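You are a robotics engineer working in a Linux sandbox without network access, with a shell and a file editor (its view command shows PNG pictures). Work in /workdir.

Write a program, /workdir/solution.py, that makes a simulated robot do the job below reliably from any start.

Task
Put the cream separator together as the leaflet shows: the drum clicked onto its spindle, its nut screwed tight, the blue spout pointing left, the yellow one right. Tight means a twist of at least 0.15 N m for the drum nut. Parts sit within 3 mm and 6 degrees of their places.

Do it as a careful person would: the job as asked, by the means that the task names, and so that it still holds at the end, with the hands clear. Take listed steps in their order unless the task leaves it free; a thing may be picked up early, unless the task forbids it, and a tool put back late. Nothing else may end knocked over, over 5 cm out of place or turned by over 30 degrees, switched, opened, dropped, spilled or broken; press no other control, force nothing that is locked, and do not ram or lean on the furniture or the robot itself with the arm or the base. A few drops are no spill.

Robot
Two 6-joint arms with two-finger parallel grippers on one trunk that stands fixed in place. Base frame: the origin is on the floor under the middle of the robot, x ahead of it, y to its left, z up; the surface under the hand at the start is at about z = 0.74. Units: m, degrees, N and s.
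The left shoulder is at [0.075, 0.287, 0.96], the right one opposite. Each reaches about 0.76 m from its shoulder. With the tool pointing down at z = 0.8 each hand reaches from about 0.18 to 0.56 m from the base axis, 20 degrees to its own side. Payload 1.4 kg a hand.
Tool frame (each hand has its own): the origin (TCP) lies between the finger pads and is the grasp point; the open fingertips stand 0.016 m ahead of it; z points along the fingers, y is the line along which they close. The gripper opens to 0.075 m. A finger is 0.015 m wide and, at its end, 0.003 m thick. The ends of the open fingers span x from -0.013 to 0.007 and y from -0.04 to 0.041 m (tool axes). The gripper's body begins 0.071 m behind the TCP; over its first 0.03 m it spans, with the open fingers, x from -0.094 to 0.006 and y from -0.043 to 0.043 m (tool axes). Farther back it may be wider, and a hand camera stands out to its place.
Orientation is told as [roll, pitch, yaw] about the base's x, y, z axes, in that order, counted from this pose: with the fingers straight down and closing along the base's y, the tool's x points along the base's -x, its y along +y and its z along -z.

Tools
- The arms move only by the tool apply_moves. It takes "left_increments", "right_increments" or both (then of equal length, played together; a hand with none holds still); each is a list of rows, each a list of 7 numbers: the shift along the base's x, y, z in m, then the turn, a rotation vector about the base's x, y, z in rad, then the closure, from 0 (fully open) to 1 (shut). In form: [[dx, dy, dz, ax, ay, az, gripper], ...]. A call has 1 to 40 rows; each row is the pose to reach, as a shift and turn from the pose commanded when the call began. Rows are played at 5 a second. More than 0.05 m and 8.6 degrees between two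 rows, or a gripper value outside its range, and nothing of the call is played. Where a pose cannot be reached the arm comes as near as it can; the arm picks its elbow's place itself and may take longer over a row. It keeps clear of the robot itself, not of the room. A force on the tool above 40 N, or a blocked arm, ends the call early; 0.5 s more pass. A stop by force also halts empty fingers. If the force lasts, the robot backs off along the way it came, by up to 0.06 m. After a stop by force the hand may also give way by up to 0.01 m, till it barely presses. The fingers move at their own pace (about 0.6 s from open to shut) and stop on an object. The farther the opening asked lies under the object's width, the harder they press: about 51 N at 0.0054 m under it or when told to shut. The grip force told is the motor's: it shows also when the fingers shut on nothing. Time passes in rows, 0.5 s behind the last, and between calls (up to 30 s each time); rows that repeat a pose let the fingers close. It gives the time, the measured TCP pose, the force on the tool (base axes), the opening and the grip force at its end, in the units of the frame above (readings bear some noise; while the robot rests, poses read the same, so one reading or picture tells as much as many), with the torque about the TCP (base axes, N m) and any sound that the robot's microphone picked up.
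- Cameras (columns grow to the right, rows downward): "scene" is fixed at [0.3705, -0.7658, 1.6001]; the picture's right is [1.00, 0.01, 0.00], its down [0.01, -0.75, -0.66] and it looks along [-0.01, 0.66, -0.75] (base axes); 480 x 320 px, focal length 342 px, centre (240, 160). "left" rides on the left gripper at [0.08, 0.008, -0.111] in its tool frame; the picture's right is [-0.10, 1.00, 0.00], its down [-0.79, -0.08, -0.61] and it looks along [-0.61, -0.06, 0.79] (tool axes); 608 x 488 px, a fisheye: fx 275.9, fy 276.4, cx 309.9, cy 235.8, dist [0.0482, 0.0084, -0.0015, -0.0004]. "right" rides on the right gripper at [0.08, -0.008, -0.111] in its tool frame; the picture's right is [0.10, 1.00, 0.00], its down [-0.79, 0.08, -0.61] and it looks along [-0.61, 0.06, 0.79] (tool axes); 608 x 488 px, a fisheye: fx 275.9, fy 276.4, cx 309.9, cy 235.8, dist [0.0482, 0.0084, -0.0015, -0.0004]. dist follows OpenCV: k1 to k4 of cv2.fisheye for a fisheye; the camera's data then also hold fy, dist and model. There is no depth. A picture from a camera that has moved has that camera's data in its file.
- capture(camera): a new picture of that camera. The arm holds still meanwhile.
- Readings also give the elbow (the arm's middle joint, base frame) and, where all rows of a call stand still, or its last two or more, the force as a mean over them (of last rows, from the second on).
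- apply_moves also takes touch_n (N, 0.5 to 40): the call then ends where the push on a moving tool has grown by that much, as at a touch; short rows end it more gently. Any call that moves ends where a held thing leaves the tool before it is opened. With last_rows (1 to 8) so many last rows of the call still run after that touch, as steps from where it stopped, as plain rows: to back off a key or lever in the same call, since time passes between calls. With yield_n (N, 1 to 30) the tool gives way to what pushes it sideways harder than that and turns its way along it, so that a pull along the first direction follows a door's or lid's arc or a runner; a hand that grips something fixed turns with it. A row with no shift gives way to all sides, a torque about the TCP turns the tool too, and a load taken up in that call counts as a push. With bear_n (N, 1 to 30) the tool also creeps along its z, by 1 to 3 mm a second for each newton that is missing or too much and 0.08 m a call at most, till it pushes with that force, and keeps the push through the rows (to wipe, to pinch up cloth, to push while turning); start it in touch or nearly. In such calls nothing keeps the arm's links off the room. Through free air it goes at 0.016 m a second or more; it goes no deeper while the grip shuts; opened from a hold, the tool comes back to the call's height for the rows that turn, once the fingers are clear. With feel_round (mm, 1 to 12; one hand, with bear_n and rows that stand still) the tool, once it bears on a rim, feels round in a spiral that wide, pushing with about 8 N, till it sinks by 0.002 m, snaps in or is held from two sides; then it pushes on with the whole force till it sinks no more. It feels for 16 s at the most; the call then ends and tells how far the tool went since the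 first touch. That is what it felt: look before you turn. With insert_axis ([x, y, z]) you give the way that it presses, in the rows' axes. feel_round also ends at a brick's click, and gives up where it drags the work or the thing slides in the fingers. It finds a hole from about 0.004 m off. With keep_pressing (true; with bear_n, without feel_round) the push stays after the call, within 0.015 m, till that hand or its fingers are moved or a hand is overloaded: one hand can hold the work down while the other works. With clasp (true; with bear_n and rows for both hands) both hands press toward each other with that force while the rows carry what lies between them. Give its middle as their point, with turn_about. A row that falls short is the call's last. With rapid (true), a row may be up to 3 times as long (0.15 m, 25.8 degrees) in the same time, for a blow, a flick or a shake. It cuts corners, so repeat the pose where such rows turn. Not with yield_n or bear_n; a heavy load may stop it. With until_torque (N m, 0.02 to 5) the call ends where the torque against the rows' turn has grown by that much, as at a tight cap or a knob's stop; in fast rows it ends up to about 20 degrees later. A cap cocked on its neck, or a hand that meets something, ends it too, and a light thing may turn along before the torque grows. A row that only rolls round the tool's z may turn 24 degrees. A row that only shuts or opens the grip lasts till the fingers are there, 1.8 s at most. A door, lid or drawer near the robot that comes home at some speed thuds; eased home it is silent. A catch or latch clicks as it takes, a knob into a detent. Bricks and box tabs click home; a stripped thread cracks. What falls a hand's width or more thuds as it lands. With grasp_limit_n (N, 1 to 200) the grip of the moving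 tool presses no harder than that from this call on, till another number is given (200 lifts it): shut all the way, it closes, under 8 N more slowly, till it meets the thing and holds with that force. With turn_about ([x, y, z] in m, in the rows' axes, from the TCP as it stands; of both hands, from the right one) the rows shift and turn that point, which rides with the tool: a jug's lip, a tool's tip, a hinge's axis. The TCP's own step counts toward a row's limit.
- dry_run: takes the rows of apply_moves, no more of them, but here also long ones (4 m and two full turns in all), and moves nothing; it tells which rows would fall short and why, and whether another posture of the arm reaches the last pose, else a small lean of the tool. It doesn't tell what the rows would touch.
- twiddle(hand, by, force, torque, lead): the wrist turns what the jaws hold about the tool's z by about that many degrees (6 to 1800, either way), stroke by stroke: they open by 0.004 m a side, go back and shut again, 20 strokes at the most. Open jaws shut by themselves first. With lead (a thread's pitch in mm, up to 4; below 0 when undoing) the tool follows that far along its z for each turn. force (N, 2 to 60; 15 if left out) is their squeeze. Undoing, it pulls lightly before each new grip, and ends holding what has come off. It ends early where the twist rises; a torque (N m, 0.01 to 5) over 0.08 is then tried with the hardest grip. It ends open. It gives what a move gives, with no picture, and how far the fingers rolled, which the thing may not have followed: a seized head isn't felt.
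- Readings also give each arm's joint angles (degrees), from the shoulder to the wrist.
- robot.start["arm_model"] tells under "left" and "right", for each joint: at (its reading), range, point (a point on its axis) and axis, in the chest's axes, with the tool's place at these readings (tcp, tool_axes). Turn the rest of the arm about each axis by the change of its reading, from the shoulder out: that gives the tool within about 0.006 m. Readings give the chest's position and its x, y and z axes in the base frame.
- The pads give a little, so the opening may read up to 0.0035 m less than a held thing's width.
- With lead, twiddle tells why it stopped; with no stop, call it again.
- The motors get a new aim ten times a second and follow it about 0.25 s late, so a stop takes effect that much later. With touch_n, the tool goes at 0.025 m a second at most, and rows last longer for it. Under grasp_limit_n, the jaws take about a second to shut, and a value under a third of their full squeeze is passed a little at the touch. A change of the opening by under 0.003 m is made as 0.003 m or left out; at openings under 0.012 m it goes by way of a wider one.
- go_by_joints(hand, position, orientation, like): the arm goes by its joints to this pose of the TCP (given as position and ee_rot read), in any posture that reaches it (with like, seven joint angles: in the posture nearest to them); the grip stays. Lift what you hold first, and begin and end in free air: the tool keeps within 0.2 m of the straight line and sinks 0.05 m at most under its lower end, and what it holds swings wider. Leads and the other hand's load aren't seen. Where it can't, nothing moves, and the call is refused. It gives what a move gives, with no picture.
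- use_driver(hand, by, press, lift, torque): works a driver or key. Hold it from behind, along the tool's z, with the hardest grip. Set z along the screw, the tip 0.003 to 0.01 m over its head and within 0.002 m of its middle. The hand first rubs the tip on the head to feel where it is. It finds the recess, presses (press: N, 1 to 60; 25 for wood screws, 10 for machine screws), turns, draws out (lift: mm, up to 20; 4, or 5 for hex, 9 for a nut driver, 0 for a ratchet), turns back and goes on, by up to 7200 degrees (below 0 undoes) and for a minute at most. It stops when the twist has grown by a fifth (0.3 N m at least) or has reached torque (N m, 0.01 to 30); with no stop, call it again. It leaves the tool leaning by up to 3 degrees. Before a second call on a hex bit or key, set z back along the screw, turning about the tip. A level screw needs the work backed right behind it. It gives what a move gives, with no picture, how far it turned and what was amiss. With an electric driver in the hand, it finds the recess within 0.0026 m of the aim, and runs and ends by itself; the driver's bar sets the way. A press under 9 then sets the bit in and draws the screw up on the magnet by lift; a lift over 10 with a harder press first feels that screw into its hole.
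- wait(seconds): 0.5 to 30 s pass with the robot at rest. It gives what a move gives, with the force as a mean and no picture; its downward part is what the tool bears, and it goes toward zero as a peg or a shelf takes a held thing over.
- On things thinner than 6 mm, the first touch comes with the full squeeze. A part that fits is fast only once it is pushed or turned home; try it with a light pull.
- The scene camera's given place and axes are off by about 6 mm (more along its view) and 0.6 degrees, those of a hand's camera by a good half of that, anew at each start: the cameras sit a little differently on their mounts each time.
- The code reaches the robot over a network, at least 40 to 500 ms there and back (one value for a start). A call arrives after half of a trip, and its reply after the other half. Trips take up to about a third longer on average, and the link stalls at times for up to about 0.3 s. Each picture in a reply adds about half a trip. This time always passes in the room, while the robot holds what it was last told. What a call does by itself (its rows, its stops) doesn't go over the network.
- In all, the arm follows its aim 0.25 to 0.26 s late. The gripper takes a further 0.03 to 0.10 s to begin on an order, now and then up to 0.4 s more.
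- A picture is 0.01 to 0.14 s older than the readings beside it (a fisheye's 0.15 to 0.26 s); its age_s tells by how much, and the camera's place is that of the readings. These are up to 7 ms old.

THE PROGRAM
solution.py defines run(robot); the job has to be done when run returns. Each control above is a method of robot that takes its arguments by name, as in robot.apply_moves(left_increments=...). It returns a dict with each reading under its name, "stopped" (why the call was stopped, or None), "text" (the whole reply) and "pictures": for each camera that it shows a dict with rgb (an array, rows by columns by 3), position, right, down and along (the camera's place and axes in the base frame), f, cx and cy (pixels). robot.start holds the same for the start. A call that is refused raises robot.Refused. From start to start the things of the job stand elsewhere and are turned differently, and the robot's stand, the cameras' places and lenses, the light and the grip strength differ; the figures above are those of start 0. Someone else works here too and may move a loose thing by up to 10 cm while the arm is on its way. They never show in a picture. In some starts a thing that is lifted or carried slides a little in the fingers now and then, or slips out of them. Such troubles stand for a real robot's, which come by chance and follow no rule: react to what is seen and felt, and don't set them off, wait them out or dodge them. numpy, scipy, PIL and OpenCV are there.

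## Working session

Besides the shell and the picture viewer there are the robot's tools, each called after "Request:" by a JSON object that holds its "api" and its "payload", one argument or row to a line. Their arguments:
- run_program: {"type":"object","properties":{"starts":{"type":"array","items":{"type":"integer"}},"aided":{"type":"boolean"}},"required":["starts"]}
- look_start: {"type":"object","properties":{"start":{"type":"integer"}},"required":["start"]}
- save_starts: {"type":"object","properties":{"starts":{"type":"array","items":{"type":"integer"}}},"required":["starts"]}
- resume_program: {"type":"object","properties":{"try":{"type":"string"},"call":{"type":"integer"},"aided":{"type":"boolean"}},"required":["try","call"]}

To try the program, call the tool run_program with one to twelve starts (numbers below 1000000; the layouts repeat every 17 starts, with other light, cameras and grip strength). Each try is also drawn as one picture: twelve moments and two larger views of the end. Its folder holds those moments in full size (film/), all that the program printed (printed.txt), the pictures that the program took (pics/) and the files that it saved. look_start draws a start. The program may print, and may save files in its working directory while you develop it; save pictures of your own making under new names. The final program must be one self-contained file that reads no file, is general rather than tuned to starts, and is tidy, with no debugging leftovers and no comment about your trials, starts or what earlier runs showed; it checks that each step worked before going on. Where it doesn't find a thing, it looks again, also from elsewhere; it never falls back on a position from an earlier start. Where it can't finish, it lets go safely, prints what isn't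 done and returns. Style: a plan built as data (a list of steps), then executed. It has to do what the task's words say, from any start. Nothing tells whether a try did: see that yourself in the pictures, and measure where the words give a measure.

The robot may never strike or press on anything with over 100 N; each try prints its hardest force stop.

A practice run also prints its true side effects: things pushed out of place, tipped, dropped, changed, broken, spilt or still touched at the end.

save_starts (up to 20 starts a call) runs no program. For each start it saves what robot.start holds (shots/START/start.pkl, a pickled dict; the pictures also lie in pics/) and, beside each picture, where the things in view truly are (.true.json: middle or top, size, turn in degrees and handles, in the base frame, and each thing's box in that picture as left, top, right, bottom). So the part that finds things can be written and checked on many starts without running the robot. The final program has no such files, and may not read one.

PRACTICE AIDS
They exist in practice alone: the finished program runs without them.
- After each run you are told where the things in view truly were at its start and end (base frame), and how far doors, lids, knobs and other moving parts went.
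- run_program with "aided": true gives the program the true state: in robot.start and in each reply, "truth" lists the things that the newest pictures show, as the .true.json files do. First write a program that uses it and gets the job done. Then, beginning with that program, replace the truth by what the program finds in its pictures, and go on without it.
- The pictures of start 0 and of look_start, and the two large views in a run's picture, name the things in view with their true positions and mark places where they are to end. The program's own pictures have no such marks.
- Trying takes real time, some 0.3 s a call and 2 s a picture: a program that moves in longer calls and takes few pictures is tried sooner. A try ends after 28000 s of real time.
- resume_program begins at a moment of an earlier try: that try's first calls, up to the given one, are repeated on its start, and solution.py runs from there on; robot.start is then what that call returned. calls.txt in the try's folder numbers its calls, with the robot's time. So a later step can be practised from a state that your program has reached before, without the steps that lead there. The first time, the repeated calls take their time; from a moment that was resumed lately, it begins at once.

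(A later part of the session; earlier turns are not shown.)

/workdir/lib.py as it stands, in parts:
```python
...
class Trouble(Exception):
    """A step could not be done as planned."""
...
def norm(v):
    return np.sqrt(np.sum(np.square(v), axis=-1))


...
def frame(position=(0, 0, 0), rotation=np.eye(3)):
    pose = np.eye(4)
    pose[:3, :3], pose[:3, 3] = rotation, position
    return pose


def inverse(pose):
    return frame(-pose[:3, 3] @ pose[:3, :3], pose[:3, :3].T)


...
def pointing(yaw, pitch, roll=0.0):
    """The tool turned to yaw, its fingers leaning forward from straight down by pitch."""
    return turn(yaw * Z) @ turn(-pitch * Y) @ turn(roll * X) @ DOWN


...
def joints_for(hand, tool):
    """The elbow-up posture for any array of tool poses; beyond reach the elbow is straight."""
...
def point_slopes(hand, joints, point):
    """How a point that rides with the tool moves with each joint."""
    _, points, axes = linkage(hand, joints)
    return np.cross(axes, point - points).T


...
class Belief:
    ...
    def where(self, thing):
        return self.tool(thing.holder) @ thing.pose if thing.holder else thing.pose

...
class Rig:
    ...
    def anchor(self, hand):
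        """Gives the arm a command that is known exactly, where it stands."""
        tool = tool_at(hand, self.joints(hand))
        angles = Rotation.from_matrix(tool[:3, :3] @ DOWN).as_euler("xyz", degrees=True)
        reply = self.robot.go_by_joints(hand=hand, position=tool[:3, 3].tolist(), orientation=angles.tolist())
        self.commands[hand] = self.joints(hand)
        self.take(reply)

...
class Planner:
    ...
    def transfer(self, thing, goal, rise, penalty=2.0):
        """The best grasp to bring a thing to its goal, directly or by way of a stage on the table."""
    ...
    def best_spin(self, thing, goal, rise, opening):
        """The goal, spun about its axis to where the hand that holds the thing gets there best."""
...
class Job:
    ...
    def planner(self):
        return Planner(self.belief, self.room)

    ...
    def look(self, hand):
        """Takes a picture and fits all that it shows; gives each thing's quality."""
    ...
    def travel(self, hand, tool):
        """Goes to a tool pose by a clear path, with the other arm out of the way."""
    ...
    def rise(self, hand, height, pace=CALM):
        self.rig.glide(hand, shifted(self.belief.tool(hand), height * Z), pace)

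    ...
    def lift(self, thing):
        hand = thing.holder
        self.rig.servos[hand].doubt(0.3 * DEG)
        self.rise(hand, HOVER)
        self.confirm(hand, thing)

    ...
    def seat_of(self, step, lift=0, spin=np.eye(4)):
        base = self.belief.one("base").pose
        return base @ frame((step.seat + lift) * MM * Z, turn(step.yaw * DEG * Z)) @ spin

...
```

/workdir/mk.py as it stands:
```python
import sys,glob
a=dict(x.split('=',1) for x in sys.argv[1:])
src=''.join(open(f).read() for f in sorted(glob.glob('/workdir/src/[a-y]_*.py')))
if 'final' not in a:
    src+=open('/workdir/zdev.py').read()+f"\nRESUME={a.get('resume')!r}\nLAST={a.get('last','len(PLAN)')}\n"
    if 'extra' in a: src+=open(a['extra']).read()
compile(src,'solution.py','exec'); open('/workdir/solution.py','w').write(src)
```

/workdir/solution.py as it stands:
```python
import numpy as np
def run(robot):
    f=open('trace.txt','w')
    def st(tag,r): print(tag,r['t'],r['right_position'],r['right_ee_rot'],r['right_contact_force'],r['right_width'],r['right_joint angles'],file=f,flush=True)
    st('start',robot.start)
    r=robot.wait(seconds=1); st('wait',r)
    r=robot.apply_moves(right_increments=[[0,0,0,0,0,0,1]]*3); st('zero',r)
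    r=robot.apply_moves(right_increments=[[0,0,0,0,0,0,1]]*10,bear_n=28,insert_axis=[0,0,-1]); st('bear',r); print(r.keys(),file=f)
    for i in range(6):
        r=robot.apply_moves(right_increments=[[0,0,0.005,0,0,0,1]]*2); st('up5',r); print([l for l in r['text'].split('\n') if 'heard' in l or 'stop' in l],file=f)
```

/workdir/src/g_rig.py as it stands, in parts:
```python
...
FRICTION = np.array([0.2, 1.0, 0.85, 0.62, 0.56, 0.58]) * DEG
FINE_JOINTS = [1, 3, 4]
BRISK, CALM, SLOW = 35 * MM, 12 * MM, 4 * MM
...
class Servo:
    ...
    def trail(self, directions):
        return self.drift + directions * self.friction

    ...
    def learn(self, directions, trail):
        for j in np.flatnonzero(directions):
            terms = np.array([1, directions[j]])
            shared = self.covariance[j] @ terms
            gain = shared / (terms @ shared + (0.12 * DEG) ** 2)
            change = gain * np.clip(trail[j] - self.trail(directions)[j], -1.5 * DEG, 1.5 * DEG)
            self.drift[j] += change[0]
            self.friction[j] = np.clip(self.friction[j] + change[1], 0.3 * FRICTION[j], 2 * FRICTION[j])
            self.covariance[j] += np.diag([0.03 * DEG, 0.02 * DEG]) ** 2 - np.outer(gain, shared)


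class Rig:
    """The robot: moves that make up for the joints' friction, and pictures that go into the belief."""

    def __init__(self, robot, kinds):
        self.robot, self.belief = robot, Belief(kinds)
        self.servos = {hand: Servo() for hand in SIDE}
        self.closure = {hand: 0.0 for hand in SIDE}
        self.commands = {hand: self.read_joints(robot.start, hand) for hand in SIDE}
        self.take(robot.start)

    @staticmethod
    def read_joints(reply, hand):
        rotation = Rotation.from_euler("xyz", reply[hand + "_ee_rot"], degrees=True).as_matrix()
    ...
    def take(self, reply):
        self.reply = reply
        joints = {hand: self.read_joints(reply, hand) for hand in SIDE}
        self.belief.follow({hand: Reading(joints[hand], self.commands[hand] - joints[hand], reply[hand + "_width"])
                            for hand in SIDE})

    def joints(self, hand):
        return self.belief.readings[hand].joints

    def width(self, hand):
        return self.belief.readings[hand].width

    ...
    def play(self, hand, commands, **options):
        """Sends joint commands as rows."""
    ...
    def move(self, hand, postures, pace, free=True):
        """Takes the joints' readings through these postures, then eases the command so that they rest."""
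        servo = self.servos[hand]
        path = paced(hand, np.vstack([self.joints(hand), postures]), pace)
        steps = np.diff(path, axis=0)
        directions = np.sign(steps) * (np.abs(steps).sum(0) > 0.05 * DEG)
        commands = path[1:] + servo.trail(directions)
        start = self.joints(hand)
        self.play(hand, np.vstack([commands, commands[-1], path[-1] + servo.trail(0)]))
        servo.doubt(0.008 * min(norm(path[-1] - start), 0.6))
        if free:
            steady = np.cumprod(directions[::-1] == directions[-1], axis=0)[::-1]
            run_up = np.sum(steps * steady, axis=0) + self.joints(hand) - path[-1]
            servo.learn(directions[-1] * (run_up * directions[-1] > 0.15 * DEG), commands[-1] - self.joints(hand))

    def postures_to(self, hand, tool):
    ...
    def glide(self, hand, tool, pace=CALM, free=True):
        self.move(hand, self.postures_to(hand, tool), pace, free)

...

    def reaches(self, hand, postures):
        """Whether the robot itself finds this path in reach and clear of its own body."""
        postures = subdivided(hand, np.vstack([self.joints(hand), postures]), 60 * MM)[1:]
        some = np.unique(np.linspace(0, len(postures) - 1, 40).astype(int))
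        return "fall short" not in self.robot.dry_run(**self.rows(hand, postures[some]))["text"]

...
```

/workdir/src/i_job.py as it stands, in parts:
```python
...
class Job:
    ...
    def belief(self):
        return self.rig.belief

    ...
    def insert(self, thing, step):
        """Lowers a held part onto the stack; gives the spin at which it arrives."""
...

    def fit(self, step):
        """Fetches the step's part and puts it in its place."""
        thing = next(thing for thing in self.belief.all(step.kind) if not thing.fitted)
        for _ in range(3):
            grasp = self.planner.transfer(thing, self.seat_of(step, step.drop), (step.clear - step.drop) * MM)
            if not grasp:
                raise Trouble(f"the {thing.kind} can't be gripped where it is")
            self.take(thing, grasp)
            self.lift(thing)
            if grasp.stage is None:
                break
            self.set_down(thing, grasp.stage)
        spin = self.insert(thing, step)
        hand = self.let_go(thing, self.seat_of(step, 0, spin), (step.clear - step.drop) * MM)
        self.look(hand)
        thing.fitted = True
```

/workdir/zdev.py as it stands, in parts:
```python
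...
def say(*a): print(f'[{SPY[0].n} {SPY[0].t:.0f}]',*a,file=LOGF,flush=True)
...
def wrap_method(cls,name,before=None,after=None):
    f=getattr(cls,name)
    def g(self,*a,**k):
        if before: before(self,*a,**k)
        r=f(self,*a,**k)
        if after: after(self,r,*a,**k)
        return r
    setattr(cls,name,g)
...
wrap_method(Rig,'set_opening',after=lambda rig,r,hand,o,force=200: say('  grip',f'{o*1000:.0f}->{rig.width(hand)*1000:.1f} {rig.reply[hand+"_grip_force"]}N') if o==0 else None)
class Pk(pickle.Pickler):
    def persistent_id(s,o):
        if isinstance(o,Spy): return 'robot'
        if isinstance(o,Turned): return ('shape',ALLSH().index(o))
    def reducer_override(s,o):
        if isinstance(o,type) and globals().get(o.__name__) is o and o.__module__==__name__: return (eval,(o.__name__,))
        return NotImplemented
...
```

```bash
cd /workdir; python3 - <<'EOF'
import re
p='src/g_rig.py'; s=open(p).read()
s=s.replace('''FINE_JOINTS = [1, 3, 4]''','''STIFFNESS = np.array([80, 80, 80, 10, 10, 10])
FINE_JOINTS = [1, 3, 4]''')
s=s.replace("np.diag([0.03 * DEG, 0.02 * DEG]) ** 2 - np.outer","np.diag([0.1 * DEG, 0.03 * DEG]) ** 2 - np.outer")
s=s.replace('''            run_up = np.sum(steps * steady, axis=0) + self.joints(hand) - path[-1]
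            servo.learn(directions[-1] * (run_up * directions[-1] > 0.15 * DEG), commands[-1] - self.joints(hand))
''','''            beyond = (self.joints(hand) - path[-1]) * directions[-1]
            telling = (beyond < 0) | (beyond + np.abs(np.sum(steps * steady, axis=0)) > 0.15 * DEG)
            servo.learn(directions[-1] * telling, commands[-1] - self.joints(hand))
''')
s=s.replace('''        self.reply = reply
''','''        self.reply = reply
        self.sounds += "".join(line for line in reply["text"].splitlines() if line.startswith("heard"))
''')
s=s.replace('''    """The robot: moves that make up for the joints' friction, and pictures that go into the belief."""
''','''    """The robot: moves that make up for the joints' friction, and pictures that go into the belief."""

    sounds = ""
''')
s=s.replace('''    def reaches(self''','''    def press(self, hand, point, force):
        """Pushes at a point that rides with the tool, by winding up the soft joints, and eases off again."""
        rest = self.joints(hand) + self.servos[hand].trail(0)
        wind = point_slopes(hand, self.joints(hand), point).T @ force / STIFFNESS
        rows = int(norm(force) / 3) + 1
        self.play(hand, rest + np.minimum(np.arange(1, rows + 3) / rows, 1)[:, None] * wind)
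        self.play(hand, np.linspace(self.commands[hand], rest, rows // 2 + 2)[1:])

    def reaches(self''')
open(p,'w').write(s)
p='src/i_job.py'; s=open(p).read()
s=s.replace('''        spin = self.insert(thing, step)
''','''        spin = self.insert(thing, step)
        if step.finish:
            getattr(self, step.finish)(thing, step)
''')
s=s.replace('''    def fit(self, step):''','''    def click(self, thing, step):
        self.rig.sounds = ""
        for force in (22, 32):
            self.rig.press(thing.holder, self.belief.where(thing)[:3, 3], -force * Z)
            if "snap" in self.rig.sounds:
                return
        raise Trouble("no click")

    def screw(self, thing, step):
        raise Trouble("todo")

    def fit(self, step):''')
open(p,'w').write(s)
p='zdev.py'; s=open(p).read()
s=s.replace("class Pk(","""def after_play(rig,r,hand,commands,**k):
    F=np.array(rig.reply[hand+'_contact_force'])
    if norm(F)>9: say('  FORCE',F)
wrap_method(Rig,'play',after=after_play)
class Pk(""")
open(p,'w').write(s)
EOF
python3 mk.py resume=012_start6/state00.pkl last=4
```

```text
(no output)
```

Request:
{"api": "resume_program", "payload": {
  "try": "012_start6",
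  "call": 37
}}

```text
start 6: the program ran to its end; ended at 220 s after 65 calls; force stops 0; side effects: sep drum is still touched; picture: runs/016_start6/film.png
truly, at the start (base frame, m): cone disc middle [0.328, -0.198, 0.771], turned -100.0 degrees; cone disc middle [0.313, -0.285, 0.771], turned -100.0 degrees; cone disc middle [0.297, -0.371, 0.771], turned -100.0 degrees; cone disc middle [0.414, -0.213, 0.771], turned -100.0 degrees; cone disc middle [0.399, -0.3, 0.771], turned -100.0 degrees; cone disc middle [0.384, -0.387, 0.771], turned -100.0 degrees; top disc middle [0.501, -0.229, 0.777], turned -100.0 degrees; drum hood middle [0.266, 0.139, 0.769], turned -64.0 degrees; skim spout middle [0.283, 0.427, 0.765], turned 80.0 degrees; cream spout middle [0.464, 0.209, 0.765], turned 105.0 degrees; float chamber middle [0.566, 0.42, 0.758], turned -70.0 degrees; milk float middle [0.304, 0.041, 0.748], turned 17.0 degrees; milk tank middle [0.662, 0.092, 0.79], turned -86.0 degrees; tank stopper middle [0.471, -0.402, 0.813], turned -100.0 degrees; drum bottom middle [0.321, -0.077, 0.784], turned -71.0 degrees; drum nut middle [0.527, 0.053, 0.746], turned -11.0 degrees
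truly, at the end (base frame, m): cone disc middle [0.328, -0.198, 0.771], turned -100.0 degrees; cone disc middle [0.313, -0.285, 0.771], turned -100.0 degrees; cone disc middle [0.297, -0.371, 0.771], turned -100.0 degrees; cone disc middle [0.414, -0.213, 0.771], turned -100.0 degrees; cone disc middle [0.399, -0.3, 0.771], turned -100.0 degrees; cone disc middle [0.384, -0.387, 0.771], turned -100.0 degrees; top disc middle [0.501, -0.229, 0.777], turned -100.0 degrees; drum hood middle [0.266, 0.139, 0.769], turned -64.0 degrees; skim spout middle [0.283, 0.427, 0.765], turned 80.0 degrees; cream spout middle [0.464, 0.209, 0.765], turned 105.0 degrees; float chamber middle [0.566, 0.42, 0.758], turned -70.0 degrees; milk float middle [0.304, 0.041, 0.748], turned 17.0 degrees; milk tank middle [0.662, 0.092, 0.79], turned -86.0 degrees; tank stopper middle [0.471, -0.402, 0.813], turned -100.0 degrees; drum bottom middle [0.409, 0.034, 0.883], turned -72.0 degrees; drum nut middle [0.527, 0.053, 0.746], turned -11.0 degrees
TROUBLE the drum bottom does not go in
```

```bash
cd /workdir; cat runs/016_start6/trace.txt
```

```text
[37 97] CHECKPOINT 0 call 37
[37 97] TAKE drum bottom right cost0.0 w13.2 tilt10 h56 [314.  -86.1 796. ] [ 40.3  26.1 116.   27.9  89.2  -4.7] 
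[41 107] look r base.78 bott.57 | bott [ -84.6 -107.4    0.2] tilt[0. 0.] yaw1
[43 111] look r base.77 bott.57 | bott [ -84.7 -107.5    0.2] tilt[0. 0.] yaw2
[46 118]   grip 0->13.3 52.8N
[48 121] look r base.69 bott.69 | bott [ -88.  -109.7   43.9] tilt[1.  0.8] yaw2
[50 127]   move 35.0 err [-0.1  2.   3.2] [ -0.4   2.8 114. ] tilt[-0.2 -0.6] yaw0 F [ 0.1 -0.6 -1.9]
[51 127] look r base.72 bott.73 | bott [ -0.6   2.7 114.1] tilt[-0.2 -0.6] yaw0
[52 130]   move 12.0 err [-1.5 -0.6 -1.1] [ -2.2  -0.6 101.9] tilt[0.5 0.3] yaw0 F [-0.2  0.5 -1.5]
[53 130] look r base.71 bott.71 | bott [ -2.5  -0.5 101.9] tilt[0.7 0.2] yaw0
[54 132]   move 4.0 err [-1.8 -0.4  0.2] [ -2.2  -0.4 102.2] tilt[0.4 0.3] yaw0 F [ 1.4  0.3 -1.1]
[55 134]   move 4.0 err [ 0.4 -0.8 -0.2] [  1.   -1.7 102. ] tilt[-0.2  0.5] yaw0 F [-1.3 -0.7 -2.2]
[56 136]   move 4.0 err [ 0.6 -0.3 -0. ] [  0.7  -0.3 102. ] tilt[0.  0.2] yaw0 F [ 2.4  1.9 -0.5]
[57 138]   move 4.0 err [ 0.3 -0.3 -0.1] [  0.5  -0.5 102. ] tilt[-0.   0.2] yaw0 F [1.  2.4 0.4]
[58 139]   move 4.0 err [ 0.1  0.2 -0.3] [  0.    0.2 101.6] tilt[0.1 0.1] yaw0 F [3.  2.6 0. ]
[59 142]   move 4.0 err [0.1 0.  6.5] [ 0.8  0.6 99.1] tilt[0.1 0.1] yaw0 F [-1.8 -2.4 -0.6]
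[60 144]   move 12.0 err [-0.9 -0.9 -4.1] [-1.5 -1.3 98.7] tilt[0.5 0.5] yaw0 F [ 0.2 -1.8 -2.3]
[61 144] look r base.71 bott.70 | bott [-1.5 -1.4 98.7] tilt[0.6 0.5] yaw0
[62 146]   move 4.0 err [2.1 1.8 0.7] [  2.5   2.1 103.2] tilt[-0.4 -0.5] yaw0 F [ 1.   0.6 -1.2]
[63 148]   move 4.0 err [-0.6 -0.5 -0.5] [ -0.8  -0.3 102.7] tilt[ 0.4 -0.3] yaw0 F [-0.2 -0.7 -0.5]
[64 150]   move 4.0 err [-0.2 -0.4  0.1] [ -0.4  -0.4 102.8] tilt[ 0.3 -0.2] yaw0 F [3.4 3.7 0.4]
[65 151]   move 4.0 err [-0.5 -0.2 -0.1] [ -0.7  -0.2 102.7] tilt[ 0.3 -0.2] yaw0 F [ 1.2  1.  -0.4]
[66 153]   move 4.0 err [0.  0.1 0.1] [  0.    0.1 102.7] tilt[ 0.3 -0.3] yaw0 F [ 2.8  2.7 -0.3]
[67 155]   move 4.0 err [0.3 0.1 6.8] [ 0.9  0.8 99.5] tilt[ 0.2 -0.3] yaw0 F [-2.3 -2.9 -1.4]
[68 157]   move 12.0 err [ 0.6  0.7 -1.3] [  0.3   1.  101.5] tilt[-0.1 -0.2] yaw0 F [ 1.9  1.6 -0.9]
[69 158]   move 4.0 err [ 0.2 -1.  -0. ] [ -0.2  -0.3 101.6] tilt[ 0.2 -0. ] yaw0 F [ 2.4  1.9 -0.7]
[70 160]   move 4.0 err [ 0.2 -0.9 -0.1] [ -0.5   0.1 101.6] tilt[ 0.4 -0.3] yaw0 F [-0.1  0.9 -2.5]
[71 162]   move 4.0 err [-0.2 -0.5 -0.1] [ -1.1   0.8 101.6] tilt[ 0.6 -0.5] yaw0 F [ 0.3  0.5 -1.7]
[72 163]   move 4.0 err [0.4 0.3 0.1] [ -0.3   1.5 101.6] tilt[ 0.5 -0.6] yaw0 F [ 1.   1.8 -1.3]
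[73 165]   move 4.0 err [ 0.1  0.2 -0.1] [ -0.5   1.4 101.6] tilt[ 0.4 -0.5] yaw0 F [-1.2 -1.4 -2.7]
[74 167]   move 4.0 err [1.1 1.1 7.9] [  1.4   3.4 100.6] tilt[ 0.1 -1. ] yaw0 F [1.  1.8 1.1]
[75 169]   move 12.0 err [-0.1 -0.9 -2. ] [ -0.4  -1.2 100.9] tilt[0.2 0.2] yaw-0 F [-0.7 -1.2 -2.9]
[76 171]   move 4.0 err [ 0.5 -0.6 -0.1] [ -0.5  -0.9 100.9] tilt[0.2 0.2] yaw-0 F [ 0.9  0.7 -1.5]
[77 172]   move 4.0 err [-0.3 -0.1  0.1] [ -1.9   0.2 101.1] tilt[ 0.6 -0.2] yaw-0 F [ 0.3  0.7 -1.1]
[78 174]   move 4.0 err [-0.1 -0.   0.1] [ -1.6   0.1 101.2] tilt[ 0.6 -0.2] yaw-0 F [ 0.2  1.  -2. ]
[79 176]   move 4.0 err [-0.2 -0.   5.7] [-1.3  0.4 98.3] tilt[0.5 0.1] yaw-0 F [-1.4 -0.2 -0.9]
[80 178]   move 12.0 err [-0.6 -0.1 -2.9] [-1.3 -0.1 99.8] tilt[0.4 0.2] yaw0 F [ 2.8  1.6 -1. ]
[81 180]   move 4.0 err [ 0.5 -0.9  2.2] [  0.4  -2.4 104.6] tilt[-0.1  0.4] yaw-0 F [ 1.9  2.7 -1.5]
[82 182]   move 4.0 err [ 0.6 -0.8  2. ] [  0.3  -2.  104.5] tilt[0.  0.1] yaw-0 F [-1.9 -1.1 -3. ]
[83 184]   move 4.0 err [ 0.6 -0.4 -0.3] [ -0.   -1.7 101.9] tilt[0.3 0.3] yaw-0 F [-5.3 -4.5 -3.3]
[84 186]   move 4.0 err [0.6 0.4 0.5] [ -0.   -0.7 102.4] tilt[0.3 0.1] yaw-0 F [-2.4 -1.4 -2.3]
[85 187]   move 4.0 err [-0.5 -0.8  0.1] [ -1.1  -2.2 102.6] tilt[0.5 0.3] yaw-0 F [-1.  -0.7 -3.2]
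[86 189]   move 4.0 err [0.8 0.6 4. ] [ 0.1 -1.1 96.5] tilt[0.6 0.4] yaw-0 F [-1.  -1.3 -1.8]
[87 192]   move 12.0 err [0.6 0.6 0.3] [  0.6   0.7 103.1] tilt[-0.1 -0.1] yaw-0 F [ 1.   1.8 -1.6]
[88 193]   move 4.0 err [ 0.7 -0.   0. ] [  1.6  -1.2 103.1] tilt[-0.1  0.1] yaw-0 F [-0.3 -0.2 -1.9]
[89 195]   move 4.0 err [0.4 0.3 0.1] [  0.8  -0.4 103.2] tilt[ 0.1 -0.1] yaw-0 F [ 0.1 -0.2 -1.8]
[90 196]   move 4.0 err [0.4 0.1 0. ] [  1.   -0.9 103.1] tilt[0.1 0. ] yaw-0 F [-0.8  0.2 -1.5]
[91 199]   move 4.0 err [-0.8 -0.3  4.8] [ 0.3 -0.8 97.4] tilt[0.5 0.4] yaw-0 F [-0.9 -1.6 -1.8]
[92 201]   move 12.0 err [ 0.  -0.4 -3.1] [-0.3 -0.8 99.6] tilt[0.3 0.3] yaw-0 F [ 4.2  4.  -0.3]
[93 203]   move 4.0 err [-0.2  0.3 -1.1] [  0.7   0.5 101.2] tilt[0. 0.] yaw-0 F [ 2.5  1.7 -1.4]
[94 204]   move 4.0 err [-0.2  0.1  0. ] [  1.    0.2 101.3] tilt[-0.   0.1] yaw-0 F [3.3 3.1 0. ]
[95 207]   move 4.0 err [0.7 1.2 7.4] [  2.4   2.1 100.1] tilt[-0.3 -0.1] yaw-0 F [-0.1 -0.3 -1. ]
[96 209]   move 12.0 err [-0.5 -0.7  0.8] [ -0.7  -0.5 103.8] tilt[ 0.  -0.3] yaw0 F [-0.1  0.7 -1.3]
[97 211]   move 4.0 err [-0.8 -1.4  0. ] [ -0.3  -0.4 103.8] tilt[ 0.  -0.4] yaw-0 F [-3.4 -4.5 -3.2]
[98 212]   move 4.0 err [0.7 0.5 0.2] [  1.4   1.7 103.9] tilt[-0.4 -0.7] yaw0 F [ 0.8  0.2 -0.2]
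[99 214]   move 4.0 err [-1.5 -1.7  1.2] [ -0.9  -0.8 103.7] tilt[ 0.1 -0.3] yaw-0 F [-0.7 -2.9 -2.3]
[100 216]   move 4.0 err [-0.4 -0.1  0.2] [  0.1   1.  103.9] tilt[-0.1 -0.6] yaw0 F [-0.3 -0.5 -2.8]
[101 218]   move 4.0 err [0.3 0.6 1.6] [  1.    1.9 104. ] tilt[-0.3 -0.7] yaw0 F [ 1.1  0.3 -0.5]
[102 220]   move 4.0 err [1.1 2.  7.9] [  2.8   4.8 100.4] tilt[-0.5 -0.9] yaw0 F [1.8 0.7 1.9]
[102 220] TROUBLE the drum bottom does not go in
```

```bash
cd /workdir; cat > solution.py <<'EOF'
import numpy as np
def run(robot):
    f=open('trace.txt','w')
    def st(tag,r): print(tag,r['t'],r['right_position'],r['right_ee_rot'],r['right_contact_force'],r['right_width'],r['right_joint angles'],r.get('stopped'),[l for l in r['text'].split('\n') if not l.startswith(('t:','left','right','chest'))],file=f,flush=True)
    st('start',robot.start)
    r=robot.apply_moves(right_increments=[[0,0,0,0,0,0,1]]*3,bear_n=8,feel_round=4,insert_axis=[0,0,-1]); st('feel',r)
    r=robot.apply_moves(right_increments=[[0,0,0,0,0,0,1]]*3); st('zero',r)
    r=robot.go_by_joints(hand='right',position=r['right_position'],orientation=r['right_ee_rot'],like=r['right_joint angles']); st('anchor',r)
    for off in ([0.003,0],[-0.002,0.003],[0,-0.004],[-0.004,-0.001]):
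        r=robot.apply_moves(right_increments=[[0,0,0.003*i,0,0,0,1] for i in range(1,9)]); st('up',r)
        r=robot.apply_moves(right_increments=[[2*off[0],2*off[1],0,0,0,0,1]]*2); st('aside',r)
        r=robot.apply_moves(right_increments=[[0,0,0,0,0,0,1]]*3,bear_n=8,feel_round=4,insert_axis=[0,0,-1]); st('feel',r)
        r=robot.go_by_joints(hand='right',position=r['right_position'],orientation=r['right_ee_rot'],like=r['right_joint angles']); st('anchor',r)
EOF
```

```text
(no output)
```

Request:
{"api": "resume_program", "payload": {
  "try": "016_start6",
  "call": 62
}}

```text
start 6: the program ran to its end; ended at 263 s after 19 calls; force stops 0; side effects: sep drum is still touched; picture: runs/017_start6/film.png
truly, at the start (base frame, m): cone disc middle [0.328, -0.198, 0.771], turned -100.0 degrees; cone disc middle [0.313, -0.285, 0.771], turned -100.0 degrees; cone disc middle [0.297, -0.371, 0.771], turned -100.0 degrees; cone disc middle [0.414, -0.213, 0.771], turned -100.0 degrees; cone disc middle [0.399, -0.3, 0.771], turned -100.0 degrees; cone disc middle [0.384, -0.387, 0.771], turned -100.0 degrees; top disc middle [0.501, -0.229, 0.777], turned -100.0 degrees; drum hood middle [0.266, 0.139, 0.769], turned -64.0 degrees; skim spout middle [0.283, 0.427, 0.765], turned 80.0 degrees; cream spout middle [0.464, 0.209, 0.765], turned 105.0 degrees; float chamber middle [0.566, 0.42, 0.758], turned -70.0 degrees; milk float middle [0.304, 0.041, 0.748], turned 17.0 degrees; milk tank middle [0.662, 0.092, 0.79], turned -86.0 degrees; tank stopper middle [0.471, -0.402, 0.813], turned -100.0 degrees; drum bottom middle [0.321, -0.077, 0.784], turned -71.0 degrees; drum nut middle [0.527, 0.053, 0.746], turned -11.0 degrees
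truly, at the end (base frame, m): cone disc middle [0.328, -0.198, 0.771], turned -100.0 degrees; cone disc middle [0.313, -0.285, 0.771], turned -100.0 degrees; cone disc middle [0.297, -0.371, 0.771], turned -100.0 degrees; cone disc middle [0.414, -0.213, 0.771], turned -100.0 degrees; cone disc middle [0.399, -0.3, 0.771], turned -100.0 degrees; cone disc middle [0.384, -0.387, 0.771], turned -100.0 degrees; top disc middle [0.501, -0.229, 0.777], turned -100.0 degrees; drum hood middle [0.266, 0.139, 0.769], turned -64.0 degrees; skim spout middle [0.283, 0.427, 0.765], turned 80.0 degrees; cream spout middle [0.464, 0.209, 0.765], turned 105.0 degrees; float chamber middle [0.566, 0.42, 0.758], turned -70.0 degrees; milk float middle [0.304, 0.041, 0.748], turned 17.0 degrees; milk tank middle [0.662, 0.092, 0.79], turned -86.0 degrees; tank stopper middle [0.471, -0.402, 0.813], turned -100.0 degrees; drum bottom middle [0.382, 0.016, 0.878], turned -71.0 degrees; drum nut middle [0.527, 0.053, 0.746], turned -11.0 degrees
```

```bash
cd /workdir; cat runs/017_start6/trace.txt
```

```text
start 146.1 [0.4028, 0.0382, 0.9028] [1.7, -14.1, 42.5] [0.5, 1.0, -1.8] 0.0129 [44.0, 47.0, 0.0, 55.3, 63.5, 88.6, 1.5] None []
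feel 164.8 [0.3995, 0.038, 0.8884] [1.4, -15.3, 42.3] [-0.4, -0.8, 9.5] 0.0129 [44.4, 44.8, 0.0, 62.4, 57.4, 89.1, 2.0] None ['the right tool went since the first touch: [0.0002, 0.001, -0.0004]']
zero 166.2 [0.3995, 0.038, 0.8884] [1.4, -15.3, 42.3] [0.4, 0.9, 10.2] 0.0129 [44.4, 44.8, 0.0, 62.4, 57.4, 89.1, 2.0] None []
anchor 167.3 [0.3995, 0.0377, 0.8905] [1.3, -15.4, 42.3] [0.7, -0.2, 3.5] 0.0129 [44.4, 44.6, 0.0, 62.4, 57.6, 89.2, 2.0] None []
up 169.8 [0.3981, 0.0358, 0.9068] [1.3, -14.8, 42.3] [-4.5, -4.5, -3.2] 0.0129 [44.4, 44.5, 0.0, 58.9, 61.8, 89.2, 2.0] None []
aside 171.1 [0.4023, 0.0376, 0.9132] [1.3, -15.4, 42.2] [-5.9, -5.9, -4.8] 0.0129 [44.2, 45.2, 0.0, 56.3, 63.1, 89.2, 1.9] None []
feel 189.9 [0.3991, 0.0401, 0.8975] [1.4, -22.3, 42.3] [-3.1, -3.5, 7.1] 0.0129 [44.7, 37.2, 0.0, 74.3, 46.2, 89.6, 2.2] None ['the right tool went since the first touch: [-0.0006, -0.0002, -0.0005]']
anchor 191.1 [0.4003, 0.0397, 0.8996] [1.3, -22.6, 42.2] [-0.5, -0.3, 2.0] 0.0129 [44.6, 37.0, 0.0, 74.1, 46.2, 89.6, 2.2] None []
up 193.6 [0.3962, 0.036, 0.9107] [1.2, -21.1, 42.3] [-3.4, -4.4, -4.2] 0.0129 [44.6, 36.9, 0.0, 71.5, 50.5, 89.7, 2.2] None []
aside 194.8 [0.3924, 0.0414, 0.9135] [1.3, -21.3, 42.7] [-3.9, -4.6, -4.0] 0.0129 [45.4, 36.9, 0.0, 70.9, 50.9, 89.7, 2.5] None []
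feel 214.0 [0.3928, 0.0426, 0.899] [1.4, -27.2, 42.2] [-1.1, -1.4, 10.8] 0.0129 [45.6, 32.0, 0.0, 83.6, 37.2, 90.1, 3.0] None ['the right tool went since the first touch: [-0.0003, 0.0002, 0.0001]']
anchor 215.1 [0.3935, 0.0426, 0.9006] [1.3, -27.4, 42.2] [0.6, -0.3, 3.0] 0.0129 [45.6, 31.8, 0.0, 83.4, 37.4, 90.2, 2.9] None []
up 217.5 [0.3886, 0.0374, 0.9082] [1.2, -25.4, 42.3] [-2.2, -2.5, -3.8] 0.0129 [45.6, 31.7, 0.0, 81.3, 41.6, 90.2, 2.9] None []
aside 218.8 [0.3899, 0.0357, 0.9087] [1.2, -25.3, 42.1] [2.8, 4.8, -0.3] 0.0129 [45.3, 31.6, 0.0, 81.3, 41.8, 90.1, 2.9] None []
feel 237.6 [0.385, 0.0316, 0.8985] [1.5, -33.0, 42.1] [-1.9, -1.1, 9.4] 0.0129 [45.4, 24.6, 0.0, 96.8, 25.6, 90.3, 2.8] None ['the right tool went since the first touch: [0.0001, 0.0002, -0.0008]']
anchor 238.7 [0.3851, 0.0321, 0.9002] [1.5, -33.2, 42.2] [-0.4, -0.1, 2.3] 0.0129 [45.4, 24.4, 0.0, 96.6, 25.7, 90.3, 2.7] None []
up 241.1 [0.3794, 0.0255, 0.9043] [1.3, -30.5, 42.3] [-1.4, -1.3, -4.3] 0.0129 [45.4, 24.3, 0.0, 94.9, 30.3, 90.3, 2.7] None []
aside 242.4 [0.378, 0.0277, 0.9109] [1.3, -31.2, 42.5] [4.9, 4.0, -0.7] 0.0129 [45.7, 23.5, 0.0, 94.6, 30.6, 90.4, 2.8] None []
feel 261.4 [0.3707, 0.0219, 0.8941] [0.9, -40.1, 42.2] [-5.1, -6.7, 9.8] 0.0129 [46.4, 17.0, 0.0, 111.6, 11.3, 91.9, 3.2] None ['the right tool went since the first touch: [-0.0008, -0.0016, -0.0031]']
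anchor 262.5 [0.3719, 0.0217, 0.8964] [0.6, -40.4, 42.2] [-1.8, -2.0, 3.5] 0.0129 [46.3, 16.9, 0.0, 111.4, 11.4, 92.1, 3.2] None []
```

```bash
cd /workdir; python3 - <<'EOF'
p='src/g_rig.py'; s=open(p).read()
s=s.replace('''    def press(self''','''    def arc(self, hand, point, shift, joints):
        """The posture that shifts a point riding with the tool, as nearly as these joints alone can."""
        change = np.zeros(6)
        change[joints] = np.linalg.lstsq(point_slopes(hand, self.joints(hand), point)[:, joints], shift, rcond=None)[0]
        return change

    def rub(self, hand, point, shift, sink, reach):
        """Bears lightly on a rim, and sweeps a point to and fro round a place so that it drops into a hole there."""
        servo, slopes = self.servos[hand], point_slopes(hand, self.joints(hand), point)
        middle = self.joints(hand) + servo.trail(0)
        middle[3:5] += np.linalg.solve(slopes[:2, 3:5], shift[:2])
        middle[1] += sink / abs(slopes[2, 1]) + servo.friction[1]
        force = sink * STIFFNESS[1] / slopes[2, 1] ** 2
        middle[2:] -= (force * slopes[2] / STIFFNESS)[2:]
        levers = norm(slopes[:2].T)
        slow = np.interp(np.arange(37), [0, 3, 14, 34, 36], [0, 0, 1, -1, -1])
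        fast = np.resize([0, 1, 0, -1], 37)
        commands = np.tile(middle, (37, 1))
        commands[:, 3] += slow * reach / levers[3] + np.sign(np.diff(slow, prepend=0)) * servo.friction[3]
        commands[:, 4] += fast * (reach / levers[4] + servo.friction[4] + 0.5 * force * levers[4] / STIFFNESS[4])
        self.play(hand, np.vstack([commands, middle]))

    def press(self''')
open(p,'w').write(s)
EOF
cat > x2.py <<'EOF'
def extra(job):
    rig=job.rig; B=job.belief; step=PLAN[0]; thing=B.one('drum bottom')
    grasp=job.planner.transfer(thing, job.seat_of(step, step.drop), (step.clear - step.drop) * MM)
    job.take(thing,grasp); job.lift(thing); hand=thing.holder
    low = job.seat_of(step, step.drop)
    spin = inverse(low) @ job.planner.best_spin(thing, low, (step.clear - step.drop) * MM, rig.width(hand) + LEAVING_PLAY)
    tool=lambda lift: job.seat_of(step, lift, spin) @ inverse(thing.pose)
    P=lambda: B.where(thing)[:3,3]
    job.travel(hand,tool(step.clear)); job.look(hand)
    rng=np.random.default_rng(1)
    for i in range(14):
        rig.glide(hand,tool(step.gate+7))
        if i<3: job.look(hand)
        off=np.r_[rng.normal(0,0.9*MM,2),0]
        gate=job.seat_of(step,step.gate)[:3,3]
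        def miss():
            S=point_slopes(hand,rig.joints(hand),P())[:,1]
            return P()+S*(gate-P())[2]/S[2]-gate
        for k in range(3):
            if norm(miss()-off)<0.5*MM: break
            S=point_slopes(hand,rig.joints(hand),P())
            ch=np.zeros(6); ch[[1,3,4]]=np.linalg.solve(S[:,[1,3,4]],off-miss()); ch[1]=0
            rig.move(hand,[rig.joints(hand)+ch],SLOW)
        m=miss(); S=point_slopes(hand,rig.joints(hand),P())
        ch=np.zeros(6); ch[1]=((gate-P())[2]-6*MM)/S[2,1]
        rig.move(hand,[rig.joints(hand)+ch],SLOW,free=False)
        say('TRIAL aim',off[:2]*1000,'got',m[:2]*1000,'after',(P()-gate)*1000,'fric',rig.servos[hand].friction/DEG*10,rig.servos[hand].drift/DEG*10)
        for k in range(2):
            if (P()-gate)[2]<-3.5*MM: break
            rig.rub(hand,P(),gate-P(),5*MM,2.5*MM)
            say('  TRIAL rubbed',(P()-gate)*1000)
        rig.rise(hand,0.016)
EOF
python3 mk.py resume=012_start6/state00.pkl last=0 extra=x2.py
```

```text
(no output)
```

Request:
{"api": "resume_program", "payload": {
  "try": "012_start6",
  "call": 37
}}

```text
start 6: the program crashed; ended at 145 s after 20 calls; force stops 0; side effects: sep drum is still touched; picture: runs/018_start6/film.png
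truly, at the start (base frame, m): cone disc middle [0.328, -0.198, 0.771], turned -100.0 degrees; cone disc middle [0.313, -0.285, 0.771], turned -100.0 degrees; cone disc middle [0.297, -0.371, 0.771], turned -100.0 degrees; cone disc middle [0.414, -0.213, 0.771], turned -100.0 degrees; cone disc middle [0.399, -0.3, 0.771], turned -100.0 degrees; cone disc middle [0.384, -0.387, 0.771], turned -100.0 degrees; top disc middle [0.501, -0.229, 0.777], turned -100.0 degrees; drum hood middle [0.266, 0.139, 0.769], turned -64.0 degrees; skim spout middle [0.283, 0.427, 0.765], turned 80.0 degrees; cream spout middle [0.464, 0.209, 0.765], turned 105.0 degrees; float chamber middle [0.566, 0.42, 0.758], turned -70.0 degrees; milk float middle [0.304, 0.041, 0.748], turned 17.0 degrees; milk tank middle [0.662, 0.092, 0.79], turned -86.0 degrees; tank stopper middle [0.471, -0.402, 0.813], turned -100.0 degrees; drum bottom middle [0.321, -0.077, 0.784], turned -71.0 degrees; drum nut middle [0.527, 0.053, 0.746], turned -11.0 degrees
truly, at the end (base frame, m): cone disc middle [0.328, -0.198, 0.771], turned -100.0 degrees; cone disc middle [0.313, -0.285, 0.771], turned -100.0 degrees; cone disc middle [0.297, -0.371, 0.771], turned -100.0 degrees; cone disc middle [0.414, -0.213, 0.771], turned -100.0 degrees; cone disc middle [0.399, -0.3, 0.771], turned -100.0 degrees; cone disc middle [0.384, -0.387, 0.771], turned -100.0 degrees; top disc middle [0.501, -0.229, 0.777], turned -100.0 degrees; drum hood middle [0.266, 0.139, 0.769], turned -64.0 degrees; skim spout middle [0.283, 0.427, 0.765], turned 80.0 degrees; cream spout middle [0.464, 0.209, 0.765], turned 105.0 degrees; float chamber middle [0.566, 0.42, 0.758], turned -70.0 degrees; milk float middle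 [0.304, 0.041, 0.748], turned 17.0 degrees; milk tank middle [0.662, 0.092, 0.79], turned -86.0 degrees; tank stopper middle [0.471, -0.402, 0.813], turned -100.0 degrees; drum bottom middle [0.406, 0.031, 0.875], turned -72.0 degrees; drum nut middle [0.527, 0.053, 0.746], turned -11.0 degrees
Traceback (most recent call last):
  File "solution.py", line 1814, in run
    if 'extra' in globals(): extra(job)
                             ~~~~~^^^^^
  File "solution.py", line 1850, in extra
    rig.rise(hand,0.016)
    ^^^^^^^^
AttributeError: 'Rig' object has no attribute 'rise'
```

```bash
cd /workdir; grep -v '  move' runs/018_start6/trace.txt; grep 'move 4' runs/018_start6/trace.txt | cut -c1-50 | head -40
```

```text
[37 97] CHECKPOINT 0 call 37
[37 97] TAKE drum bottom right cost0.0 w13.2 tilt10 h56 [314.  -86.1 796. ] [ 40.3  26.1 116.   27.9  89.2  -4.7] 
[41 107] look r base.77 bott.57 | bott [ -84.6 -107.4    0.2] tilt[0. 0.] yaw1
[43 111] look r base.81 bott.55 | bott [ -84.7 -107.5    0.2] tilt[0. 0.] yaw1
[45 116]   grip 0->12.9 52.8N
[47 119] look r base.71 bott.65 | bott [ -87.4 -110.2   44. ] tilt[0.4 0.3] yaw2
[50 124] look r base.75 bott.73 | bott [  3.3   2.4 114.5] tilt[-0.6 -0.4] yaw-0
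[52 127] look r base.73 bott.74 | bott [ -4.6  -3.9 102.2] tilt[1.1 1.1] yaw0
[56 136] TRIAL aim [0.3 0.7] got [-0.2  1.6] after [-1.   0.8 -2.7] fric [ 4.  12.4  7.3  6.4  6.1  6.9] [  0.4  -2.4 -10.9  -1.8   0.7   0.6]
[57 145]   TRIAL rubbed [-0.2  0.1 -7. ]
[53 130]   move 4.0 err [-1.6 -1.1  2.5] [ -1.   -
[54 132]   move 4.0 err [0.3 1.1 3.3] [  1.6   3.1
[55 134]   move 4.0 err [-0.4  0.7  0. ] [  1.3   
[56 136]   move 4.0 err [-0.1  0.2  3. ] [-1.1  0.
```

```bash
cd /workdir; head -50 exp5.py; ls runs/010_start0 runs/011_start0 runs/008_start0 | head -40; head -c 2500 runs/010_start0/printed.txt
```

```text
import pickle,time
np.set_printoptions(suppress=True,linewidth=200,precision=2)
def run(robot):
    G=Rig(robot,['base']); h='left'; G.anchor(h)
    B=G.belief
    B.errors[h][:]=0
    home=frame([0.40,0.12,0.93],pointing(-0.4,15*DEG))
    G.move(h,[joints_for(h,shifted(home,0.03*Z))],BRISK)
    F=FRICTION.copy(); F[0]=0.35*DEG
    for name,rep,hi,lo,n in [('1row',1,3.0,0.5,20),('2row',2,1.8,0.5,16),('3row',3,1.6,0.6,12),('2rowshort',2,1.6,0.6,8)]:
        E=[];bias=np.zeros(6); t0=time.time()
        for k in range(7):
            t=nudged(home,np.r_[RANDOM.normal(0,0.01,3),RANDOM.normal(0,0.05,3)],home[:3,3]); out=[]
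            G.glide(h,t,CALM); out.append((B.tool(h)-t)[:3,3]*1000)
            for i in range(2):
                if i: t=shifted(t,RANDOM.normal(0,0.001,3))
                q=joints_for(h,t); amp=np.r_[np.repeat(np.linspace(hi,lo,n)*(-1)**np.arange(n),rep),0,0]
                G.play(h,q+bias+amp[:,None]*F*[1,1,-1,-1,1,1]); e=G.joints(h)-q; bias-=e*(0.8 if k==0 else 0.5)
                out.append((B.tool(h)-t)[:3,3]*1000); out.append(e/DEG)
            E.append(np.concatenate(out))
        E=np.array(E)[1:]; r=np.sqrt((E**2).mean(0)); print(name,'glide',r[:3],'ring1',r[3:6],r[6:12],'ring2',r[12:15],r[15:],'bias',bias/DEG,round(time.time()-t0))
runs/008_start0:
calls.txt
film
film.png
log.pkl
pics
printed.txt
solution.py

runs/010_start0:
calls.txt
film
film.png
pics
printed.txt
solution.py

runs/011_start0:
calls.txt
film
film.png
pics
printed.txt
solution.py
: [0.1262, -0.2631, 1.218]
chest position: [-0.0001, -0.0001, 0.96]
chest axes: [[1.0, 0.0, 0.0], [0.0, 1.0, 0.0], [0.0, 0.0, 1.0]]
{'stopped': None, 'text': 'every row is in reach', 'every row is in reach': '', 'pictures': {}}
{'stopped': None, 'text': "left hand would fall short: row 1 (row 1: the arm would meet the robot's body; short by 0.064 m and 0.0 degrees; no clear posture reaches the last pose from here)", 'left hand would fall short': "row 1 (row 1: the arm would meet the robot's body; short by 0.064 m and 0.0 degrees; no clear posture reaches the last pose from here)", 'pictures': {}}
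0 [-0.11  0.34  0.39] [ 0.39  0.44 -0.71] [-1.18 -0.49  0.04] [-1.08 -0.19 -0.46] [-0.04 -0.2   0.33 -0.13  0.    0.  ]
1 [-0.19  1.27 -0.73] [-0.29  0.27 -0.33] [-2.11 -0.08 -1.75] [-0.31  0.82 -0.55] [-0.21  0.13 -0.   -0.03 -0.04  0.02]
2 [0.67 0.25 0.07] [ 0.77 -0.05  0.27] [-0.62  0.54  0.66] [-0.52  1.14 -1.64] [-0.14  0.28  0.07 -0.18  0.18  0.05]
3 [-0.37 -0.25 -1.2 ] [-0.37  0.15 -1.1 ] [-0.51 -0.3  -0.93] [-0.61 -0.2  -0.73] [-0.06  0.03  0.15 -0.05 -0.07  0.04]
4 [-0.52  0.89  1.12] [-0.12 -0.91 -0.38] [-1.04 -0.55 -1.7 ] [0.46 0.25 0.4 ] [-0.07  0.05 -0.14  0.05 -0.12 -0.1 ]
5 [ 1.38 -1.06  1.09] [-0.32 -0.46 -1.81] [ 1.23  0.54 -0.49] [-0.07 -0.26 -0.49] [ 0.07  0.28 -0.2   0.25  0.07  0.04]
6 [-0.83  1.    0.1 ] [-0.53  0.5  -0.4 ] [1.09 0.8  0.42] [-1.31  0.8  -0.88] [-0.22  0.12  0.05  0.1   0.05 -0.13]
7 [0.92 1.52 1.57] [ 0.02 -1.08  0.27] [ 1.76  0.46 -0.35] [ 1.76  0.26 -0.45] [ 0.05  0.4  -0.37 -0.01 -0.03  0.02]
8 [-1.18 -0.44 -3.54] [ 0.42 -0.04 -0.24] [ 0.06 -0.24 -0.37] [-0.04 -0.64 -0.27] [ 0.    0.07 -0.    0.07 -0.14  0.19]
9 [-0.44 -0.55  1.32] [ 1.26  1.15 -0.58] [-1.29  0.66 -1.5 ] [-2.39  0.06 -1.7 ] [-0.19 -0.05  0.5  -0.16 -0.02 -0.23]
[ 0.01 -0.07 -0.34  0.32  0.04  0.03] [0.39 0.95 0.84 0.84 0.81 0.54] 90.2
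creep [-0.01  0.05 -0.27  0.12 -0.01 -0.01]
edge [0.52 0.88 0.78 0.59 0.87 0.89]
relax [-0.11  0.05 -0.03  0.07  0.   -0.01]
edge [-0.16 -1.31 -0.97 -0.7  -0.66 -0.34]
relax [ 0.03  0.04 -0.12  0.09 -0.01 -0.07]
shut 0.0 3.1 117.7
0 3 [363.9 503.5 758.4] [ 0.15 -0.05  2.03] [ 0.04  1.04  0.61 -0.65 -0.21 -0.18] [ 0.04 -0.67 -0.32  0.11 -0.01  0.01]
0 4 [363.9 503.8 755.7] [-0.54 -0.35  6.82] [ 0.09  2.12  0.66 -1.68 -0.22 -0.24] [-0.04 -2.16 -0.78  0.49  0.01  0.04]
0 5 [364.2 503.6 755.3] [-2.71 -1.57 11.56] [ 0.03  3.47  0.82 -3.19 -0.22 -0.19] [-0.08 -3.34 -0.62  1.23  0.07 -0.  ]
0 6 [363.9 504.1 754.7] [-3.24 -2.63 17.58
```

```bash
cd /workdir; cat > x3.py <<'EOF'
def run(robot):
    G=Rig(robot,['base']); h='right'; G.anchor(h); L=[]
    q0=np.array([44,40,60,62,89,1])*DEG
    q0=joints_for(h,frame([0.40,-0.02,0.98],pointing(0.7,15*DEG)))
    G.move(h,[q0],BRISK)
    def P(c,tag):
        c=np.atleast_2d(c); G.play(h,c); L.append((tag,c,G.joints(h),G.reply['t'],G.reply[h+'_contact_force'],G.reply[h+'_ft_torque']))
    S=np.array([0.6,1,-1,1,1,1])
    for a in np.r_[np.arange(0,2.5,0.25),np.arange(2.5,-2.5,-0.25),np.arange(-2.5,2.6,0.25),np.arange(2.5,-0.1,-0.25)]: P(q0+a*S*DEG,'A')
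    rng=np.random.default_rng(0); c=q0.copy()
    for i in range(110):
        d=rng.normal(0,1,6)*[1,2,2,2,2,2]*DEG*rng.choice([0.5,1,1.5])-0.3*(c-q0); n=rng.integers(1,7)
        rows=np.linspace(c,c+d,n+1)[1:]; c=c+d
        P(np.vstack([rows]+[c]*rng.choice([0,0,1,3])),'B')
        if i%4==0: P(c,'H')
    pickle.dump((q0,L),open('id.pkl','wb'))
EOF
python3 mk.py extra=x3.py
```

```text
(no output)
```

Request:
{"api": "run_program", "payload": {
  "starts": [6]
}}

```text
start 6: the program crashed; ended at 18 s after 14 calls; force stops 0; side effects: none; picture: runs/019_start6/film.png
truly, at the start (base frame, m): cone disc middle [0.328, -0.198, 0.771], turned -100.0 degrees; cone disc middle [0.313, -0.285, 0.771], turned -100.0 degrees; cone disc middle [0.297, -0.371, 0.771], turned -100.0 degrees; cone disc middle [0.414, -0.213, 0.771], turned -100.0 degrees; cone disc middle [0.399, -0.3, 0.771], turned -100.0 degrees; cone disc middle [0.384, -0.387, 0.771], turned -100.0 degrees; top disc middle [0.501, -0.229, 0.777], turned -100.0 degrees; drum hood middle [0.266, 0.139, 0.769], turned -64.0 degrees; skim spout middle [0.283, 0.427, 0.765], turned 80.0 degrees; cream spout middle [0.464, 0.209, 0.765], turned 105.0 degrees; float chamber middle [0.566, 0.42, 0.758], turned -70.0 degrees; milk float middle [0.304, 0.041, 0.748], turned 17.0 degrees; milk tank middle [0.662, 0.092, 0.79], turned -86.0 degrees; tank stopper middle [0.471, -0.402, 0.813], turned -100.0 degrees; drum bottom middle [0.321, -0.077, 0.784], turned -71.0 degrees; drum nut middle [0.527, 0.053, 0.746], turned -11.0 degrees
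truly, at the end (base frame, m): cone disc middle [0.328, -0.198, 0.771], turned -100.0 degrees; cone disc middle [0.313, -0.285, 0.771], turned -100.0 degrees; cone disc middle [0.297, -0.371, 0.771], turned -100.0 degrees; cone disc middle [0.414, -0.213, 0.771], turned -100.0 degrees; cone disc middle [0.399, -0.3, 0.771], turned -100.0 degrees; cone disc middle [0.384, -0.387, 0.771], turned -100.0 degrees; top disc middle [0.501, -0.229, 0.777], turned -100.0 degrees; drum hood middle [0.266, 0.139, 0.769], turned -64.0 degrees; skim spout middle [0.283, 0.427, 0.765], turned 80.0 degrees; cream spout middle [0.464, 0.209, 0.765], turned 105.0 degrees; float chamber middle [0.566, 0.42, 0.758], turned -70.0 degrees; milk float middle [0.304, 0.041, 0.748], turned 17.0 degrees; milk tank middle [0.662, 0.092, 0.79], turned -86.0 degrees; tank stopper middle [0.471, -0.402, 0.813], turned -100.0 degrees; drum bottom middle [0.321, -0.077, 0.784], turned -71.0 degrees; drum nut middle [0.527, 0.053, 0.746], turned -11.0 degrees
Traceback (most recent call last):
  File "solution.py", line 1827, in run
    for a in np.r_[np.arange(0,2.5,0.25),np.arange(2.5,-2.5,-0.25),np.arange(-2.5,2.6,0.25),np.arange(2.5,-0.1,-0.25)]: P(q0+a*S*DEG,'A')
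                                                                                                                        ~^^^^^^^^^^^^^^^^
  File "solution.py", line 1825, in P
    c=np.atleast_2d(c); G.play(h,c); L.append((tag,c,G.joints(h),G.reply['t'],G.reply[h+'_contact_force'],G.reply[h+'_ft_torque']))
                        ~~~~~~^^^^^
  File "solution.py", line 1764, in g
    if after: after(self,r,*a,**k)
              ~~~~~^^^^^^^^^^^^^^^
  File "solution.py", line 1786, in after_play
    if norm(F)>9: say('  FORCE',F)
                  ~~~^^^^^^^^^^^^^
  File "solution.py", line 1755, in say
    def say(*a): print(f'[{SPY[0].n} {SPY[0].t:.0f}]',*a,file=LOGF,flush=True)
                           ^^^^^^^^
AttributeError: 'NoneType' object has no attribute 'n'
```

```bash
cd /workdir; sed -i 's/^    G=Rig(robot/    SPY[0]=robot=Spy(robot); G=Rig(robot/' x3.py; sed -i 's/norm(F)>9/norm(F)>16/' zdev.py; python3 mk.py extra=x3.py
```

```text
(no output)
```

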